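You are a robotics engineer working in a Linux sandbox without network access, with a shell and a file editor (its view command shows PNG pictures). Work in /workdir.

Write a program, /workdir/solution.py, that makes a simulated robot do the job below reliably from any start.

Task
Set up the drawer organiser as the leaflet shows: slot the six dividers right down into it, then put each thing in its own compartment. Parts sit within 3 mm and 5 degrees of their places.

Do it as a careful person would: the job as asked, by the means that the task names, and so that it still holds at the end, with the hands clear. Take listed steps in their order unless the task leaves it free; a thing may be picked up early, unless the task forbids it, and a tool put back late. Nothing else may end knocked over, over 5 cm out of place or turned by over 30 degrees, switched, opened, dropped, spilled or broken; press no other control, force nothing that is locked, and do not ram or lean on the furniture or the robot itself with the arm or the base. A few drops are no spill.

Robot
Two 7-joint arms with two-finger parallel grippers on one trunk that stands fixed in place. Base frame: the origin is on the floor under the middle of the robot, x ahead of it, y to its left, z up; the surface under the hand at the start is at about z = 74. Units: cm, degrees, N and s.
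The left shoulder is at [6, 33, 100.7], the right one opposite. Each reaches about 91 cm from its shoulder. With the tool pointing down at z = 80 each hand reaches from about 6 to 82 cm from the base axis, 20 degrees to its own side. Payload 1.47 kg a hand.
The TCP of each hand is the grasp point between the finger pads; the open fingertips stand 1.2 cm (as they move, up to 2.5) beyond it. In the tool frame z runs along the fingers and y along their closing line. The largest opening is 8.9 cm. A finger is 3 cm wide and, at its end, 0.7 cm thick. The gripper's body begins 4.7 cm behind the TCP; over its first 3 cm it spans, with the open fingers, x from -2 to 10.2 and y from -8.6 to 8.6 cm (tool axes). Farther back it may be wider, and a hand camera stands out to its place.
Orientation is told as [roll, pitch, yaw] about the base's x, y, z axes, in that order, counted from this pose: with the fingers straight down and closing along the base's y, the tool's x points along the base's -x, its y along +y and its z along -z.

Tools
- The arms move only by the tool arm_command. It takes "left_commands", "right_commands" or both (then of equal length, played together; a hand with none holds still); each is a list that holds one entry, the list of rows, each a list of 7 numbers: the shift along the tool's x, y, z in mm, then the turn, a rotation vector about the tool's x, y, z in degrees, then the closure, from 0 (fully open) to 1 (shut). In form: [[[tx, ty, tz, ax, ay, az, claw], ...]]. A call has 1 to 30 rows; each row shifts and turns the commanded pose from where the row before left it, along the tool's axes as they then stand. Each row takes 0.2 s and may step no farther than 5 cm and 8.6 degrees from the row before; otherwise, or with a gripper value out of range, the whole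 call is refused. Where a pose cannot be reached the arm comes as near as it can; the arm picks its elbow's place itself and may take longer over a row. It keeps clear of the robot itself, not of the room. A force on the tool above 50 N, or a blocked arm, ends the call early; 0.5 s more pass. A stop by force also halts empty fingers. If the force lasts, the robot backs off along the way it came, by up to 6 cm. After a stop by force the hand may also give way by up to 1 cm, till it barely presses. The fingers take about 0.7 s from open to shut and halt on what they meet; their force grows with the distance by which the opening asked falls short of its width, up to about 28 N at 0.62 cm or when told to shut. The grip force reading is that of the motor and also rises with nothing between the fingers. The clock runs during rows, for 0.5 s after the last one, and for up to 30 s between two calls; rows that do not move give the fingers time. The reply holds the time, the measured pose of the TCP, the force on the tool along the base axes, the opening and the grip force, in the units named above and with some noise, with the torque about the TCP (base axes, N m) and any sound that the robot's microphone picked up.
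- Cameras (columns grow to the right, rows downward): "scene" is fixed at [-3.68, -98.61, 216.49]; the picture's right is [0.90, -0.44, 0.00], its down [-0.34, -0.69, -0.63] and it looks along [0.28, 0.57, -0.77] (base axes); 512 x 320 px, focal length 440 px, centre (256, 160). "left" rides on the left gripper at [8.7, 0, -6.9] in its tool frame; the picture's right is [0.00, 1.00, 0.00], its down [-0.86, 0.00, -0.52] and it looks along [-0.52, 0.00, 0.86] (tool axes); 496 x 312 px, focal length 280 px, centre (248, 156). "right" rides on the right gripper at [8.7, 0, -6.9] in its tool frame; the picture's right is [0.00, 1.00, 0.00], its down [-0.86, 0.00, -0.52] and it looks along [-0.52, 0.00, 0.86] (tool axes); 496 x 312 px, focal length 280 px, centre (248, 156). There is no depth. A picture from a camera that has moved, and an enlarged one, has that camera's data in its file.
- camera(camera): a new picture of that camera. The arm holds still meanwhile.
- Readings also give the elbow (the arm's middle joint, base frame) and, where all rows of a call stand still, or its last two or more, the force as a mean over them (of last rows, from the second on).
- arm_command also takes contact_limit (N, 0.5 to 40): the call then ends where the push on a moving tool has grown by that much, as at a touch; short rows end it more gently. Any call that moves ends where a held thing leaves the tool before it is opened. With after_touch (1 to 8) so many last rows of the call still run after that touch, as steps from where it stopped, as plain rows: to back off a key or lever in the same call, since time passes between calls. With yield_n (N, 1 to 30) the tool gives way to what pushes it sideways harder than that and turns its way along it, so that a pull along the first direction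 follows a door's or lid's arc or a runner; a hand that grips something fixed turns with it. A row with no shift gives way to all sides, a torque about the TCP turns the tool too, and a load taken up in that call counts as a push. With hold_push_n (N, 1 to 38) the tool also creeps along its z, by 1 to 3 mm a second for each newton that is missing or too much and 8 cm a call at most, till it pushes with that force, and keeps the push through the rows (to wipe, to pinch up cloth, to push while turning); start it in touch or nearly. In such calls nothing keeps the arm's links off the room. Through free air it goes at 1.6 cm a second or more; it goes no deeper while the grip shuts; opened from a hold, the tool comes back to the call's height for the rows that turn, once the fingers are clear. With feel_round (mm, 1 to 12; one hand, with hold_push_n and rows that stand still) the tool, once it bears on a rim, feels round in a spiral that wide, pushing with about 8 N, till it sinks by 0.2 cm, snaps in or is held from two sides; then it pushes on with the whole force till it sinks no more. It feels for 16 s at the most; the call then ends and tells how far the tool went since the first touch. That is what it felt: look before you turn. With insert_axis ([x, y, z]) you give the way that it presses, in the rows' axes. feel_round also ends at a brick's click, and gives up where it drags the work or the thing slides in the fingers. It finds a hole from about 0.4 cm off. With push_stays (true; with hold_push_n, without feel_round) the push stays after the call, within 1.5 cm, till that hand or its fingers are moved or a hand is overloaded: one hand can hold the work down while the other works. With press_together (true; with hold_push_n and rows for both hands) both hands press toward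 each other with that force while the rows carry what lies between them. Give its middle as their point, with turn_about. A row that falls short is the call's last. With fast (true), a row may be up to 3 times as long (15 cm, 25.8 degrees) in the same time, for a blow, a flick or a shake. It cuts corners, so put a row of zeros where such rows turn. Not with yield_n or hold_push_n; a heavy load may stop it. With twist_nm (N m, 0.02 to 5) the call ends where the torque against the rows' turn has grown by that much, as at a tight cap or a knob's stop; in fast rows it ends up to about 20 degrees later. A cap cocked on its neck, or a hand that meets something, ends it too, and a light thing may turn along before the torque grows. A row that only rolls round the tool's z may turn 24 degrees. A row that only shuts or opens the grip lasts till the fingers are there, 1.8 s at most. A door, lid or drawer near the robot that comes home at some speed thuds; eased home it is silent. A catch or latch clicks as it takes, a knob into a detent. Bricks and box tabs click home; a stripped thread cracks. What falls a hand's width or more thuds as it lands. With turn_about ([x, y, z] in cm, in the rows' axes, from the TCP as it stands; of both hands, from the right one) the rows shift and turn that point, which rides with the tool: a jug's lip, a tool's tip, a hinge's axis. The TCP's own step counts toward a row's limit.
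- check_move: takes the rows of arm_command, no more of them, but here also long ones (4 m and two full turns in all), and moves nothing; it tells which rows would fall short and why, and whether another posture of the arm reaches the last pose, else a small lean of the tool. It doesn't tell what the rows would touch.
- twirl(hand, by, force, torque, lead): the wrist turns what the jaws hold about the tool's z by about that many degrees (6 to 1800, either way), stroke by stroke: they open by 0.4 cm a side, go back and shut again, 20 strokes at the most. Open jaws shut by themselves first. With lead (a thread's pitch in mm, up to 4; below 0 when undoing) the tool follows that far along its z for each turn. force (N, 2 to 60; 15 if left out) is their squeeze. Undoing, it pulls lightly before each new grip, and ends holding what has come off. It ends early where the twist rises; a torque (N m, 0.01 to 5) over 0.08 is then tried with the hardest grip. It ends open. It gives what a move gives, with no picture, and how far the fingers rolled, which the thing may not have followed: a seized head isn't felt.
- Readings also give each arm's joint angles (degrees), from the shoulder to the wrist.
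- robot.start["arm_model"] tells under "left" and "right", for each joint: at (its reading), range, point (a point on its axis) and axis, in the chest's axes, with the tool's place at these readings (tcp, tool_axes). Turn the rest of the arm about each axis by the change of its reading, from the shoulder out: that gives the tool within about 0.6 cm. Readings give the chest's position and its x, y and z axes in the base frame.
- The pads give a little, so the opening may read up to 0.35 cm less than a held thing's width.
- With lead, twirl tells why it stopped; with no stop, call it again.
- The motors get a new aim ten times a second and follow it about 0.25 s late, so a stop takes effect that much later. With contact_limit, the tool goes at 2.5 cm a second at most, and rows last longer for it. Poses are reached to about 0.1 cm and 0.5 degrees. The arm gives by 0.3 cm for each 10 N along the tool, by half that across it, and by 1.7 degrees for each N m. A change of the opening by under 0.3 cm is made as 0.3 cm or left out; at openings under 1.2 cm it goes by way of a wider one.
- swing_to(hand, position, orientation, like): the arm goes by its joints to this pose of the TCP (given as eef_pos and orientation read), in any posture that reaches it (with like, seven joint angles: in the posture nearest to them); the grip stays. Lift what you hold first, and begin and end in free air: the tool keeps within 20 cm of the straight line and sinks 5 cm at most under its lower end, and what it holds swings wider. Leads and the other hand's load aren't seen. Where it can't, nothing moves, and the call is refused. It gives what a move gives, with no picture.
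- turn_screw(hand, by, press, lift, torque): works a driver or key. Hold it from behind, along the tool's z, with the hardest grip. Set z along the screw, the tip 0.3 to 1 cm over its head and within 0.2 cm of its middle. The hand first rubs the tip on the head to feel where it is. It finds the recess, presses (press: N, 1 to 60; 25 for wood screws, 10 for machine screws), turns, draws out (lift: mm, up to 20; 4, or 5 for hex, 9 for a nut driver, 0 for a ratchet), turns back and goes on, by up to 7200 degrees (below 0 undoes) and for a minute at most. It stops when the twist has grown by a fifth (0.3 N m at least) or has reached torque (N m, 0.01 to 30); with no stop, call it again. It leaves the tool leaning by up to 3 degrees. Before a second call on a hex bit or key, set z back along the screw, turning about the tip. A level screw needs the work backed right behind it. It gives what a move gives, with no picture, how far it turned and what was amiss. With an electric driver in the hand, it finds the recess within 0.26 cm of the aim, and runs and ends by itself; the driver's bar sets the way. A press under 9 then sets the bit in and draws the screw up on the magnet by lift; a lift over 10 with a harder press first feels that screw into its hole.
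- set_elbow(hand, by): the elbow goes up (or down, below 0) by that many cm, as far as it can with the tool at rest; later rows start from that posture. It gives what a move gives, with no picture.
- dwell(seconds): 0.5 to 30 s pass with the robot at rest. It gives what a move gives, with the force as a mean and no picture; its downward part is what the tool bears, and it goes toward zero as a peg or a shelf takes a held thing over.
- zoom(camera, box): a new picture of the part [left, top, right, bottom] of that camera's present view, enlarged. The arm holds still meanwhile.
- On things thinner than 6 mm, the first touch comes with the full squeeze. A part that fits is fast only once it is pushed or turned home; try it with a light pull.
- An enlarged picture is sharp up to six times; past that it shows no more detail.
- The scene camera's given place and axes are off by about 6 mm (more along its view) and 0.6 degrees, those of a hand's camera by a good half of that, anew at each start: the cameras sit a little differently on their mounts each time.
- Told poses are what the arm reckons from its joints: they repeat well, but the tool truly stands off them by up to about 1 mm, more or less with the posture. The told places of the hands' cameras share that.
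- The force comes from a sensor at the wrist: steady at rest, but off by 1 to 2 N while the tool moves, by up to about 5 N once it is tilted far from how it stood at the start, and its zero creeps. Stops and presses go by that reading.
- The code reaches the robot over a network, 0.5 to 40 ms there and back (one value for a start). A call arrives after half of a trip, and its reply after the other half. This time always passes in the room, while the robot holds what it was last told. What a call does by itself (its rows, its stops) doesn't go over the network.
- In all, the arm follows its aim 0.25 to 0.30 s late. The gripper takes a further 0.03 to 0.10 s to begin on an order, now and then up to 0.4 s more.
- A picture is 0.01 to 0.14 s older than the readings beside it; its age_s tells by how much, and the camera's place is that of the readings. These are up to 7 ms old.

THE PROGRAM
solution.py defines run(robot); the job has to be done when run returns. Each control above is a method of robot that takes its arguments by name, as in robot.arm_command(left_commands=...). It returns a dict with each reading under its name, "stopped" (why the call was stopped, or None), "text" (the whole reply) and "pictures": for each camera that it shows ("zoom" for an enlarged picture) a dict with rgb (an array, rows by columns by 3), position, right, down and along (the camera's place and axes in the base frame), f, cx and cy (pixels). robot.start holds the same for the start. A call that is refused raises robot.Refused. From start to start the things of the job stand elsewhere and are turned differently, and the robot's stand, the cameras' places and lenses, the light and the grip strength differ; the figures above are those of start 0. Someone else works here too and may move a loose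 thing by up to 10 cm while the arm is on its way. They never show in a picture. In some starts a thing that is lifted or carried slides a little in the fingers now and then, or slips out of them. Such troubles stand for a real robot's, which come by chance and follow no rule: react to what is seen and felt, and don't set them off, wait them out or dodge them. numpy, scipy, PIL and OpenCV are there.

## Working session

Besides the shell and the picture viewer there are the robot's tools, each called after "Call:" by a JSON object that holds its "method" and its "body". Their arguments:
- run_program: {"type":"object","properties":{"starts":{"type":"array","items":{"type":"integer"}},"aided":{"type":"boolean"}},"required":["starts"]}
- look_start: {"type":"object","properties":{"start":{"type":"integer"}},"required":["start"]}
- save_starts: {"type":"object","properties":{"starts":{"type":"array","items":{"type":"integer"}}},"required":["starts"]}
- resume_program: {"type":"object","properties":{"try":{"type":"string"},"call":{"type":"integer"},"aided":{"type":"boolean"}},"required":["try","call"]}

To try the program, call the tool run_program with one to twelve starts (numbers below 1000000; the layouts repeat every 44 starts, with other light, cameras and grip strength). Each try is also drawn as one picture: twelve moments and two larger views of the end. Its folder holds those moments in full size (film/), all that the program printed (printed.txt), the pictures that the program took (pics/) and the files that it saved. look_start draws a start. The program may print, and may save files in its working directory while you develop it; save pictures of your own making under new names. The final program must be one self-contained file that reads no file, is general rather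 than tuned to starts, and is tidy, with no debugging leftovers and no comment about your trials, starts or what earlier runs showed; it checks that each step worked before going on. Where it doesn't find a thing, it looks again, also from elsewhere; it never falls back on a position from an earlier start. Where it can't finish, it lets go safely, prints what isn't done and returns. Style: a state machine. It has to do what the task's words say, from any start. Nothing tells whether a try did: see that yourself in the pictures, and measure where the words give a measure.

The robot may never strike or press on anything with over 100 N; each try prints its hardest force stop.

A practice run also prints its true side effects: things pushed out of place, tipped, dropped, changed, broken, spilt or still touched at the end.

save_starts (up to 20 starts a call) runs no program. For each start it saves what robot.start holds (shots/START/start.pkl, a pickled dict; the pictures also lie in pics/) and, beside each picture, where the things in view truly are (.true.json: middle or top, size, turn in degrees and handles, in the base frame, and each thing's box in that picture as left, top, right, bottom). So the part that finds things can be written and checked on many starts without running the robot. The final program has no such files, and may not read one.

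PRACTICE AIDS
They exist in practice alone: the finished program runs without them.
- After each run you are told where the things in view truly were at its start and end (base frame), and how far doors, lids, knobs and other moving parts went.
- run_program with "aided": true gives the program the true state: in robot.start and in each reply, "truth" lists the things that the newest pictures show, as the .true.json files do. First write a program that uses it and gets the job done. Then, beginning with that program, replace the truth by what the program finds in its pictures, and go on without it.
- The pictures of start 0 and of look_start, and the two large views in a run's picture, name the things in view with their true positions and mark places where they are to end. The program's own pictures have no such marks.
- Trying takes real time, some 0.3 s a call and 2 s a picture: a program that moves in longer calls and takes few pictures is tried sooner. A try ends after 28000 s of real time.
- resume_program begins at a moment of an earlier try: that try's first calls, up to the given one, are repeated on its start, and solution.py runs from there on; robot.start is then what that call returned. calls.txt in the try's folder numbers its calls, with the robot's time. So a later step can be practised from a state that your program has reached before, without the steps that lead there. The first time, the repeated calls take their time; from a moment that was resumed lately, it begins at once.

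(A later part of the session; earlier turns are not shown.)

```bash
cd /workdir && grep -h " box [0-9]" runs/033_start242/log.txt | cut -c1-150; grep -h " box [0-9]" runs/03[123]*/log.txt runs/025*/log.txt | sed 's/.* box \([0-9.]*\) .* s\([0-9.]*\) .*/\1 \2/' | sort -n | head -12 | tr '\n' ';'; echo; grep -h "fallen\|in slots\|ends" runs/033*/log.txt | grep -v "ends" | cut -c1-170; sed -n 945,975p runs/033_start242/log.txt | cut -c1-200
```

```text
c5 f0 box 0.46 fit(<54.86 -1.39 74.00|0.0 0.0 -87.57> s0.84 n130)
c299 f220 search staple box 0.49 fit(<72.95 -16.58 74.40|0.0 0.0 3.03> s0.68 n909) TRUE-[0.05 -0.12 -0.00] yaw -0 tilt 0 
c299 f221 search drawing pin box 0.56 fit(<72.95 11.37 74.40|0.0 0.0 3.49> s0.80 n799)  
c327 f239 search staple box 0.49 fit(<72.98 -16.67 74.40|0.0 0.0 3.43> s0.63 n916) TRUE-[0.02 -0.03 -0.00] yaw -0 tilt 0 [moved 0.09]
c327 f240 search drawing pin box 0.56 fit(<72.96 11.39 74.40|0.0 0.0 3.78> s0.80 n804)  [moved 0.02]
c370 f285 == FIND drawing pin box 687.00 wall 712
c370 f285 == DECIDE drawing pin box 687.00 wall 712
c370 f285 == PICK drawing pin box 687.00 wall 713
c381 f287 == PLACE drawing pin box 710.20 wall 729
c389 f296 == CHECK drawing pin box 725.50 wall 743
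c392 f302 == CHOOSE drawing pin box 729.20 wall 747
c706 f508 == FIND staple box 1412.20 wall 1377
c706 f508 == DECIDE staple box 1412.20 wall 1377
c706 f508 == PICK staple box 1412.20 wall 1378
c717 f510 == PLACE staple box 1433.00 wall 1396
c729 f519 == CHECK staple box 1454.20 wall 1423
c732 f525 == CHOOSE staple box 1457.90 wall 1427
c927 f693 box 0.24 fit(<54.98 -1.43 74.00|0.0 0.0 -87.66> s0.98 n130)
c929 f694 box 0.18 fit(<54.98 -1.44 74.00|0.0 0.0 -87.77> s0.98 n111)
c931 f695 box 0.21 fit(<54.98 -1.56 74.00|0.0 0.0 -87.66> s0.61 n124)
c275 f174 == DECIDE drawing pin box 514.30 wall 467;c275 f174 == FIND drawing pin box 514.30 wall 467;c275 f174 == PICK drawing pin box 514.30 wall 468;c276 f169 == DECIDE drawing pin box 508.50 wall 503;c276 f169 == FIND drawing pin box 508.50 wall 503;c276 f169 == PICK drawing pin box 508.50 wall 504;c280 f169 == DECIDE drawing pin box 515.30 wall 477;c280 f169 == FIND drawing pin box 515.30 wall 477;c280 f169 == PICK drawing pin box 515.30 wall 478;c281 f169 == DECIDE drawing pin box 520.90 wall 497;c281 f169 == FIND drawing pin box 520.90 wall 497;c281 f169 == PICK drawing pin box 520.90 wall 498;
c167 f141 in slots cross divider fit(<47.16 16.42 74.20|0.0 -0.3 2.19> s0.13 n348) TRUE-[-0.15 4.68 0.30] yaw -0 tilt 0
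c167 f154 fallen cross divider fit(<54.51 38.86 74.60|0.0 -0.0 0.16> s0.75 n1547) tilt 0.00 TRUE-[-0.01 0.04 -0.00] yaw -0 tilt 0
c203 f168 in slots cross divider fit(<47.16 16.35 74.41|-0.0 -0.0 2.15> s0.17 n398) TRUE-[-0.16 4.75 0.09] yaw -0 tilt 0
c203 f181 fallen cross divider fit(<54.46 38.91 74.61|0.0 0.0 0.28> s0.78 n1546) tilt 0.00 TRUE-[0.04 -0.01 -0.01] yaw -0 tilt 0
c418 f321 fallen twine spool fit(<43.16 -11.37 74.46|-0.0 -0.0 136.48> s0.64 n800) tilt 0.00 
c166 f150 in slots cross divider fit(<54.86 1.83 74.09|0.0 -0.6 2.45> s0.16 n452) TRUE-[-0.25 4.67 0.41] yaw -0 tilt 0
c166 f163 fallen cross divider fit(<60.12 21.43 74.67|0.0 0.0 1.98> s0.67 n1545) tilt 0.00 TRUE-[-0.02 0.07 -0.07] yaw 0 tilt 0
c348 f275 fallen washi tape roll fit(<68.75 -35.49 74.59|0.3 -0.1 -149.91> s0.88 n303) tilt 0.31 
c384 f305 fallen washi tape roll fit(<60.42 9.94 74.62|-0.5 -1.1 -38.28> s0.88 n218) tilt 1.18 
c680 f508 fallen memo cube fit(<58.39 -34.47 74.54|0.0 -0.0 80.83> s0.89 n871) tilt 0.00 TRUE-[0.01 0.07 -0.14] yaw 0 tilt 0
c180 f168 in slots long divider fit(<41.87 7.62 74.54|0.0 0.1 -90.33> s0.76 n2010) TRUE-[0.03 0.08 -0.04] yaw 0 tilt 0
c337 f251 in slots short divider fit(<47.49 -0.17 74.62|0.0 -0.0 -0.34> s0.85 n824) TRUE-[0.01 -0.03 -0.12] yaw 0 tilt 0
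c691 f507 fallen hole punch fit(<57.77 -16.08 78.59|-180.0 0.0 -179.12> s0.47 n721) tilt 180.00 TRUE-[0.03 -0.02 0.21] yaw -1 tilt 0
c284 f218 in slots short divider fit(<58.34 -9.34 74.56|-0.0 0.1 2.27> s0.89 n779) TRUE-[0.06 -0.06 -0.06] yaw -0 tilt 0
c495 f379 fallen paste pot fit(<55.19 -7.13 79.83|-180.0 -0.0 -35.59> s0.81 n237) tilt 180.00 TRUE-[0.01 0.03 -0.13] yaw 0 tilt 0
c513 f392 fallen paste pot fit(<55.17 -7.13 79.82|-180.0 -0.0 29.67> s0.79 n238) tilt 180.00 TRUE-[0.03 0.03 -0.12] yaw 0 tilt 0
c580 f433 fallen address stamp fit(<59.19 -45.20 74.46|-0.0 0.0 -70.22> s0.88 n727) tilt 0.00 TRUE-[0.01 0.00 -0.06] yaw 0 tilt 0
c641 f471 fallen correction fluid bottle fit(<73.10 -9.64 74.46|-0.0 -0.0 36.84> s0.77 n316) tilt 0.00 TRUE-[-0.00 -0.06 -0.06] yaw 0 tilt 0
c671 f489 fallen correction fluid bottle fit(<72.34 -11.07 76.12|133.6 90.0 0.00> s0.81 n345) tilt 90.00 TRUE-[-0.07 -0.04 -0.02] yaw 0 tilt 88
c808 f577 fallen hole punch fit(<67.90 -26.37 74.39|0.0 -0.0 178.30> s0.69 n935) tilt 0.00 TRUE-[-0.00 -0.03 0.01] yaw -0 tilt 0
c844 f604 fallen paste pot fit(<55.19 -7.16 79.88|180.0 -0.0 -73.61> s0.73 n230) tilt 180.00 TRUE-[0.01 0.06 -0.18] yaw 0 tilt 0
c102 f125 in slots long divider fit(<57.58 13.23 74.57|-0.0 -0.0 -91.53> s0.88 n1970) TRUE-[0.02 -0.03 -0.07] yaw 1 tilt 0
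c257 f210 in slots cross divider fit(<54.91 9.97 74.55|-0.0 0.1 -1.44> s0.95 n1040) TRUE-[0.09 0.03 -0.05] yaw 0 tilt 0
c612 f469 fallen address stamp fit(<48.67 4.32 74.60|-0.0 -0.0 88.80> s0.87 n696) tilt 0.00 TRUE-[0.03 -0.02 -0.10] yaw 0 tilt 0
c694 f536 fallen staple box fit(<49.16 18.89 74.53|-0.0 -0.0 -0.30> s0.81 n1204) tilt 0.00 TRUE-[0.04 0.01 -0.03] yaw 0 tilt 0
c108 f123 in slots long divider fit(<49.03 6.00 74.52|0.0 0.0 -90.48> s0.89 n1977) TRUE-[0.07 0.00 -0.02] yaw 0 tilt 0
c146 f137 in slots cross divider fit(<51.64 14.38 74.17|0.0 0.2 -0.50> s0.15 n515) TRUE-[7.46 16.92 0.43] yaw -2 tilt 0
c146 f150 fallen cross divider fit(<59.08 31.25 74.60|0.0 0.0 -2.19> s0.80 n1522) tilt 0.00 TRUE-[0.02 0.05 0.00] yaw 0 tilt 0
c189 f171 in slots cross divider fit(<51.65 13.95 74.48|0.0 0.1 -0.49> s0.96 n1009) TRUE-[0.05 0.05 0.02] yaw 0 tilt 0
c232 f193 in slots cross divider fit(<51.61 9.16 74.51|0.0 0.1 -0.53> s0.97 n1006) TRUE-[0.09 0.04 -0.01] yaw 1 tilt 0
c279 f218 in slots cross divider fit(<51.56 2.79 74.49|0.0 0.0 -0.48> s0.97 n1002) TRUE-[0.04 0.01 0.01] yaw 0 tilt 0
c497 f372 fallen block rubber fit(<51.54 -5.14 74.55|-0.0 -0.0 89.61> s0.88 n156) tilt 0.00 TRUE-[0.06 0.04 -0.05] yaw 0 tilt 0
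c156 f150 in slots cross divider fit(<40.17 17.46 74.02|0.0 0.0 -1.89> s0.13 n474) TRUE-[0.13 4.44 0.48] yaw -0 tilt 0
c156 f163 fallen cross divider fit(<44.45 35.88 74.65|0.0 -0.0 0.62> s0.81 n1543) tilt 0.00 TRUE-[-0.05 -0.18 -0.05] yaw 0 tilt 0
c253 f209 in slots short divider fit(<42.85 5.84 74.63|0.0 0.6 -1.90> s0.51 n111) TRUE-[1.84 26.66 -0.03] yaw 2 tilt 0
c253 f222 fallen short divider fit(<44.74 32.67 74.64|0.0 -0.0 0.13> s0.74 n1166) tilt 0.00 TRUE-[-0.04 -0.17 -0.04] yaw -0 tilt 0
c427 f345 fallen twine spool fit(<34.79 -9.77 74.38|-0.0 -0.0 157.88> s0.76 n811) tilt 0.00 
c153 f140 in slots cross divider fit(<50.15 4.74 74.74|-0.0 -0.1 -1.59> s0.17 n340) TRUE-[4.35 15.96 -0.14] yaw 2 tilt 0
c153 f153 fallen cross divider fit(<54.44 27.22 74.70|0.0 0.0 -0.14> s0.60 n1488) tilt 0.00 TRUE-[0.06 -0.02 -0.10] yaw 0 tilt 0
c218 f183 in slots cross divider fit(<50.00 0.02 74.57|0.0 -0.1 -1.55> s0.20 n157) TRUE-[0.10 4.78 -0.07] yaw -0 tilt 0
c218 f196 fallen cross divider fit(<54.41 24.05 74.69|0.0 0.0 0.07> s0.68 n1488) tilt 0.00 TRUE-[0.09 -0.05 -0.09] yaw -0 tilt 0
c287 f230 in slots cross divider fit(<49.82 -6.31 74.50|0.0 -0.0 -1.59> s0.19 n138) TRUE-[0.19 6.31 0.00] yaw -0 tilt 0
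c287 f243 fallen cross divider fit(<54.51 20.85 74.70|0.0 0.0 -0.12> s0.64 n1507) tilt 0.00 TRUE-[0.09 -0.05 -0.10] yaw 0 tilt 0
c333 f265 in slots cross divider fit(<49.80 -6.33 74.61|-0.0 0.1 -1.60> s0.89 n1062) TRUE-[0.10 -0.07 -0.11] yaw -0 tilt 0
c429 f333 fallen stamp tin fit(<55.83 -8.70 74.56|-0.0 0.0 0.20> s0.88 n398) tilt 0.00 
c678 f508 fallen battery carton fit(<49.94 -3.09 74.54|0.0 0.0 88.15> s0.87 n654) tilt 0.00 TRUE-[0.06 -0.11 -0.04] yaw -0 tilt 0
c915 f686 right at [51.77 -7.44 91.82 -179.90 22.90 -0.20] err [0.02 -0.05 -0.00 0.10 -0.24 -0.20] [24 2 7 129 -23 30 50] elbow [11 -29 129]
c917 f686 right at [51.70 4.62 91.91 -179.90 23.10 0.00] err [-0.05 0.01 0.09 0.10 -0.04 0.00] [38 15 5 110 -27 39 62] elbow [15 -24 127]
c919 f686 right at [55.10 0.19 93.97 -270.20 21.00 -0.30] err [0.09 -0.01 -0.04 -0.20 -0.14 -0.30] [45 37 -7 67 -12 87 131] elbow [22 -17 120]
c920 f689    track <0.05 -0.03 0.00|0.0 0.0 0.18> 0.87 1948
c920 f689 FALSE ALARM in track_box
c920 f689 TROUBLE the organiser is not where it was
c920 f689 == RECOVER paste pot 1842.60 wall 1844
c922 f689 right swung [-0.05 0.03 -0.02 0.00 0.10 -0.10] [-24 -37 -1 137 -1 80 -115]
c923 f689 left swung [0.03 -0.02 -0.04 -0.10 -0.04 0.10] [19 10 23 112 -24 44 57]
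c924 f689 left at [51.19 -1.36 92.12 179.80 20.10 0.10] err [-0.06 0.04 0.01 -0.20 -0.04 0.10] [19 12 22 115 -27 40 59] elbow [15 27 128]
c925 f692    track <0.04 -0.05 0.00|0.0 0.0 0.06> 0.98 136
c925 f692 FALSE ALARM in track_box
c926 f692 left at [47.17 7.86 110.00 180.30 26.00 -0.10] err [-0.10 -0.14 0.04 0.30 -0.14 -0.10] [20 -16 15 119 -13 55 41] elbow [2 32 130]
c927 f693 box 0.24 fit(<54.98 -1.43 74.00|0.0 0.0 -87.66> s0.98 n130)
c928 f693 left at [39.25 0.05 114.89 179.90 26.20 0.00] err [-0.02 0.05 -0.07 -0.10 0.06 0.00] [24 -16 25 110 -13 68 52] elbow [1 32 130]
c929 f694 box 0.18 fit(<54.98 -1.44 74.00|0.0 0.0 -87.77> s0.98 n111)
c930 f694 left swung [-0.01 0.01 -0.01 -0.10 -0.04 0.10] [29 -15 -7 120 -14 51 28]
c931 f695 box 0.21 fit(<54.98 -1.56 74.00|0.0 0.0 -87.66> s0.61 n124)
c931 f695 TROUBLE the organiser is not to be seen
c931 f695 == RECOVER paste pot 1863.70 wall 1867
c932 f695 left at [51.35 -1.39 92.06 180.20 20.30 -0.10] err [0.10 0.01 -0.05 0.20 0.16 -0.10] [36 12 4 115 -22 39 56] elbow [14 25 128]
c933 f698    track <0.05 -0.04 0.00|0.0 0.0 0.05> 0.98 146
c933 f698    box <54.97 -1.44 74.00|0.0 0.0 -87.70> 
c933 f698 == CHOOSE paste pot 1867.70 wall 1869
c933 f698 == FINISH paste pot 1867.70 wall 1869
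c935 f698 left swung [0.03 -0.02 -0.03 0.20 -0.10 -0.10] [-24 -37 -1 137 -1 79 -115]
```

```bash
cd /workdir; ls; wc -l src/*.py; cat src/e_fallen.py
```

```text
_all.py
build.py
cal008.pkl
cal1.py
cfg_div.py
cfg_thing.py
colours.pkl
dev_tail.py
ed.py
ex_head.py
found008.pkl
lib.py
loc.py
located.pkl
margins.py
mont.py
ov.py
pics
rp.py
runs
score.py
searches.pkl
shots
solution.py
src
src_010
src_011
src_014
src_018
src_021
src_022
src_031
st.py
start0
t10.py
t11.py
t12.py
t13.py
t14.py
t15.py
t16.py
t17.py
t18.py
t19.py
t2.py
t20.py
t21.py
t22.py
t23.py
t24.py
t25.py
t26.py
t27.py
t28.py
t29.py
t3.py
t30.py
t31.py
t32.py
t33.py
t34.py
t35.py
t36.py
t37.py
t38.py
t39.py
t4.py
t40.py
t41.py
t42.py
t43.py
t44.py
t45.py
t46.py
t5.py
t6.py
t7.py
t8.py
t9.py
t_cal.py
tail_alarm.py
tail_collect.py
tail_drop.py
tail_drop_old.py
tail_round.py
tidy1.py
   72 src/a_head.py
   86 src/b_shapes.py
  107 src/c_kinds.py
  280 src/d_vision.py
   61 src/e_calib.py
  126 src/e_fallen.py
  246 src/f_arm.py
  231 src/g_plan.py
  601 src/h_job.py
 1810 total


# ---------------------------------------------------------------- finding a part that may lie anyhow

def edge_map(view, tint, others):
    """The edges' direction (as a doubled angle) and the tint's likeness, without the outlines of known bodies."""
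    lab, alike = cv2.GaussianBlur(view.lab, (0, 0), 0.7), view.likeness(tint)
    dx, dy = cv2.Sobel(lab, -1, 1, 0) / 8, cv2.Sobel(lab, -1, 0, 1) / 8
    xx, yy, xy = (dx * dx).sum(2), (dy * dy).sum(2), (dx * dy).sum(2)
    scale = (0.3 + 0.7 * cv2.dilate(alike, np.ones((5, 5)))) / (xx + yy + 2.5 ** 2)
    for body in others:
        points, normals = outline(view, *body, [other for other in others if other is not body])
        for pixel, along in zip(view.project(put(body[1], points)), normals[:, ::-1] * [3, -3]):
            cv2.line(scale, *np.round([pixel - along, pixel + along]).astype(int).tolist(), 0, 4)
    return np.dstack([(xx - yy) * scale, 2 * xy * scale, alike]) * view.free_pixels()[..., None]


class Rater:
    """Rates poses of a part by the thousand. A pose is a turn (a matrix) and the place of the part's middle."""

    POINTS = 40

    def __init__(self, views, kind, others):
        self.views, self.sharp = views, [edge_map(view, kind.tint, others) for view in views]
        self.maps = self.sharp
        self.corners = (kind.corners[::3] - kind.middle).astype(np.float32)
        turns, rims = Rotation.random(250, random_state=0).as_matrix(), []
        for turn in turns:
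            before_camera = pose_of(turn, (0, 0, max(28, 2.2 * kind.size[0])))
            points, normals = outline(views[0], kind.solids, views[0].camera @ before_camera @ pose(-kind.middle), [])
            some = np.linspace(0, len(points) - 1, self.POINTS).astype(int)
            rims.append(np.vstack([points[some], points[some] + 0.2 * normals[some] @ turn[:2]]).T - kind.middle[:, None])
        self.sights, self.rims = turns[:, 2].astype(np.float32), np.array(rims, np.float32)

    def blur(self, pixels):
        self.maps = [cv2.GaussianBlur(image, (0, 0), pixels) for image in self.sharp]

    def promise(self, places, size):
        """How much of the part's colour, and of edges, lies about each place."""
        alike = busy = 0
        for view, image in zip(self.views, self.sharp):
            pixels = view.project(places)
            alike += view.sample(cv2.GaussianBlur(image[..., 2], (0, 0), 5), pixels) + 0.03
            busy += view.sample(cv2.GaussianBlur(np.hypot(image[..., 0], image[..., 1]), (0, 0), 6 * size), pixels)
        return alike.astype(float) * busy

    def rate(self, turns, places):
        """Edges on the outline and colour within it count; so does resting squarely, and upright."""
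        turns, edges, colour, n = turns.astype(np.float32), 0, 0, self.POINTS
        for view, image in zip(self.views, self.maps):
            axes, away = view.camera[:3, :3].astype(np.float32), (places - view.eye).astype(np.float32)
            rims = self.rims[((away[:, None] @ turns)[:, 0] @ self.sights.T).argmax(1)]
            local = axes.T @ turns @ rims + (away @ axes)[:, :, None]
            u, v = (local[:, k] / local[:, 2] * np.float32(view.focal) + np.float32(view.centre[k]) for k in (0, 1))
            u, v, du, dv = u[:, :n], v[:, :n], u[:, n:] - u[:, :n], v[:, n:] - v[:, :n]
            seen = cv2.remap(image, u, v, cv2.INTER_LINEAR)
            edges += ((seen[..., 0] * (du * du - dv * dv) + seen[..., 1] * 2 * du * dv) / (du * du + dv * dv + 1e-6)).mean(1)
            within = [0.6 * w[:, ::2] + 0.4 * w.mean(1, keepdims=True) for w in (u, v)]
            colour += 0.1 + cv2.remap(image, *within, cv2.INTER_NEAREST)[..., 2].mean(1)
        rise = turns[:, 2]
        possible = places[:, 2] + (rise @ self.corners.T).min(1) > TABLE - 0.5
        return np.maximum(edges, 0) * colour * possible * (1 + 0.3 * np.abs(rise).max(1) ** 200) * (1 + 0.12 * rise[:, 2])


def locate(views, kind, near, others, rng, count=400000):
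    """The best fit of a part that lies somewhere near a pose. Random poses are rated, and the best breed finer ones."""
    rater = Rater(views, kind, others)
    offsets = rng.uniform((-12, -12, 0.2), (12, 12, 8.5), (30000, 3))
    places = np.r_[near[:2, 3], TABLE] + offsets
    weights = rater.promise(places, kind.size[2]) ** 3 * np.exp(-(offsets[:, :2] ** 2).sum(1) / 100) + 1e-12
    places, turns = rng.choice(places, count, p=weights / weights.sum()), Rotation.random(count, random_state=rng)
    if kind in DIVIDERS:
        angles = rng.uniform((-130, -6, -20), (130, 6, 20), (count, 3)) + (0, 0, yaw_of(near))
        angles[::2, :2] = np.round(angles[::2, :2] / 90) * 90
        turns = Rotation.from_euler('xyz', angles, degrees=True)
    turns, levers = turns.as_matrix(), np.array([max(kind.size[1:]), kind.size[0], kind.size[0]]) / 2
    for blur, keep, brood in ((5, 4000, 30), (3, 600, 60), (1.6, 150, 100), (0.9, 150, 1)):
        rater.blur(blur)
        ratings = [rater.rate(turns[k:k + 4000], places[k:k + 4000]) for k in range(0, len(places), 4000)]
        order = np.argsort(-np.concatenate(ratings))
        cells = np.round(np.column_stack([places, 2 * turns[:, :, 2]])[order])
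        parents = order[np.sort(np.unique(cells, axis=0, return_index=True)[1])[:keep]].repeat(brood)
        jitter = rng.normal(0, 0.07 * blur, (len(parents), 6))
        jitter[::2, 3:5] = jitter[::brood] = 0
        places = places[parents] + jitter[:, :3]
        turns = turns[parents] @ Rotation.from_rotvec(1.3 * jitter[:, 3:] / levers).as_matrix()
    fits, middles, spans = [], [], np.r_[[0.25] * 3, np.degrees(0.25 / levers)]
    for middle in map(pose_of, turns, places):
        if len(fits) < 12 and all(norm((middle - tried)[:3, 2:] * (2, 1)) > 1.2 for tried in middles):
            middles.append(middle)
            fits.append(fit(views, kind, middle @ pose(-kind.middle), spans, others, middle))
    frames = np.array([found.frame @ pose(kind.middle) for found in fits])
    merits = np.sqrt(rater.rate(frames[:, :3, :3], frames[:, :3, 3])) * [found.support for found in fits]
    note('   located', [(round(merits[k], 2), round(fits[k].support, 2), int(tilt_of(frames[k])), frames[k][:3, 3]) for k in np.argsort(-merits)[:3]])  #dbg
    best = fits[merits.argmax()]
    if kind in PALE and upright_evidence(views, kind, best.frame, others) < 0:
        best.frame = best.frame @ pose(2 * kind.middle, roll=180)
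    return levelled(views, kind, best, others)


def upright_evidence(views, kind, frame, others):
    """Above 0 if the frame has the right end for the part's top, going by the print on its sides and by what is likely."""
    length, width, height = kind.size
    ways = np.array([heading(angle) for angle in range(4, 360, 8)])
    spots = ways * (width / 2 - 0.1)
    if kind.period:
        spots, ways = ways * (0.4 * length, 0, 0) + np.sign(ways) * (0, width / 2, 0), np.sign(ways) * (0, 1, 0)
    contrasts = [0.0]
    for view, z in itertools.product(views, PALE[kind]):
        sight = put(inv(frame), view.eye) - kind.middle
        points = put(frame, np.vstack([spots + z * UP, spots + (height - z) * UP]))
        pixels = view.project(points)
        seen = (view.inside(pixels) & ~view.hidden(points, [*others, *view.covers], 0.1)).reshape(2, -1).all(0)
        here, opposite = view.sample(view.lab, pixels)[:, 0].reshape(2, -1)
        contrasts.extend((here - opposite)[seen & (ways @ sight > 0.35 * norm(sight))])
    return np.mean(contrasts) * len(PALE[kind]) + 12 * frame[2, 2]


def levelled(views, kind, found, others):
    """A part that seems to lie nearly flat on a face is taken to do so, if that fits about as well."""
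    rise, middle = found.frame[2, :3], pose(put(found.frame, kind.middle))
    if np.abs(rise).max() < 0.99:
        return found
    turn = righting(found.frame[:3, :3] @ np.round(rise))
    flat = fit(views, kind, middle @ turn @ inv(middle) @ found.frame, (0.2, 0.2, 0.2, 0, 0, 2), others, middle)
    return flat if flat.support > 0.9 * found.support else found
```

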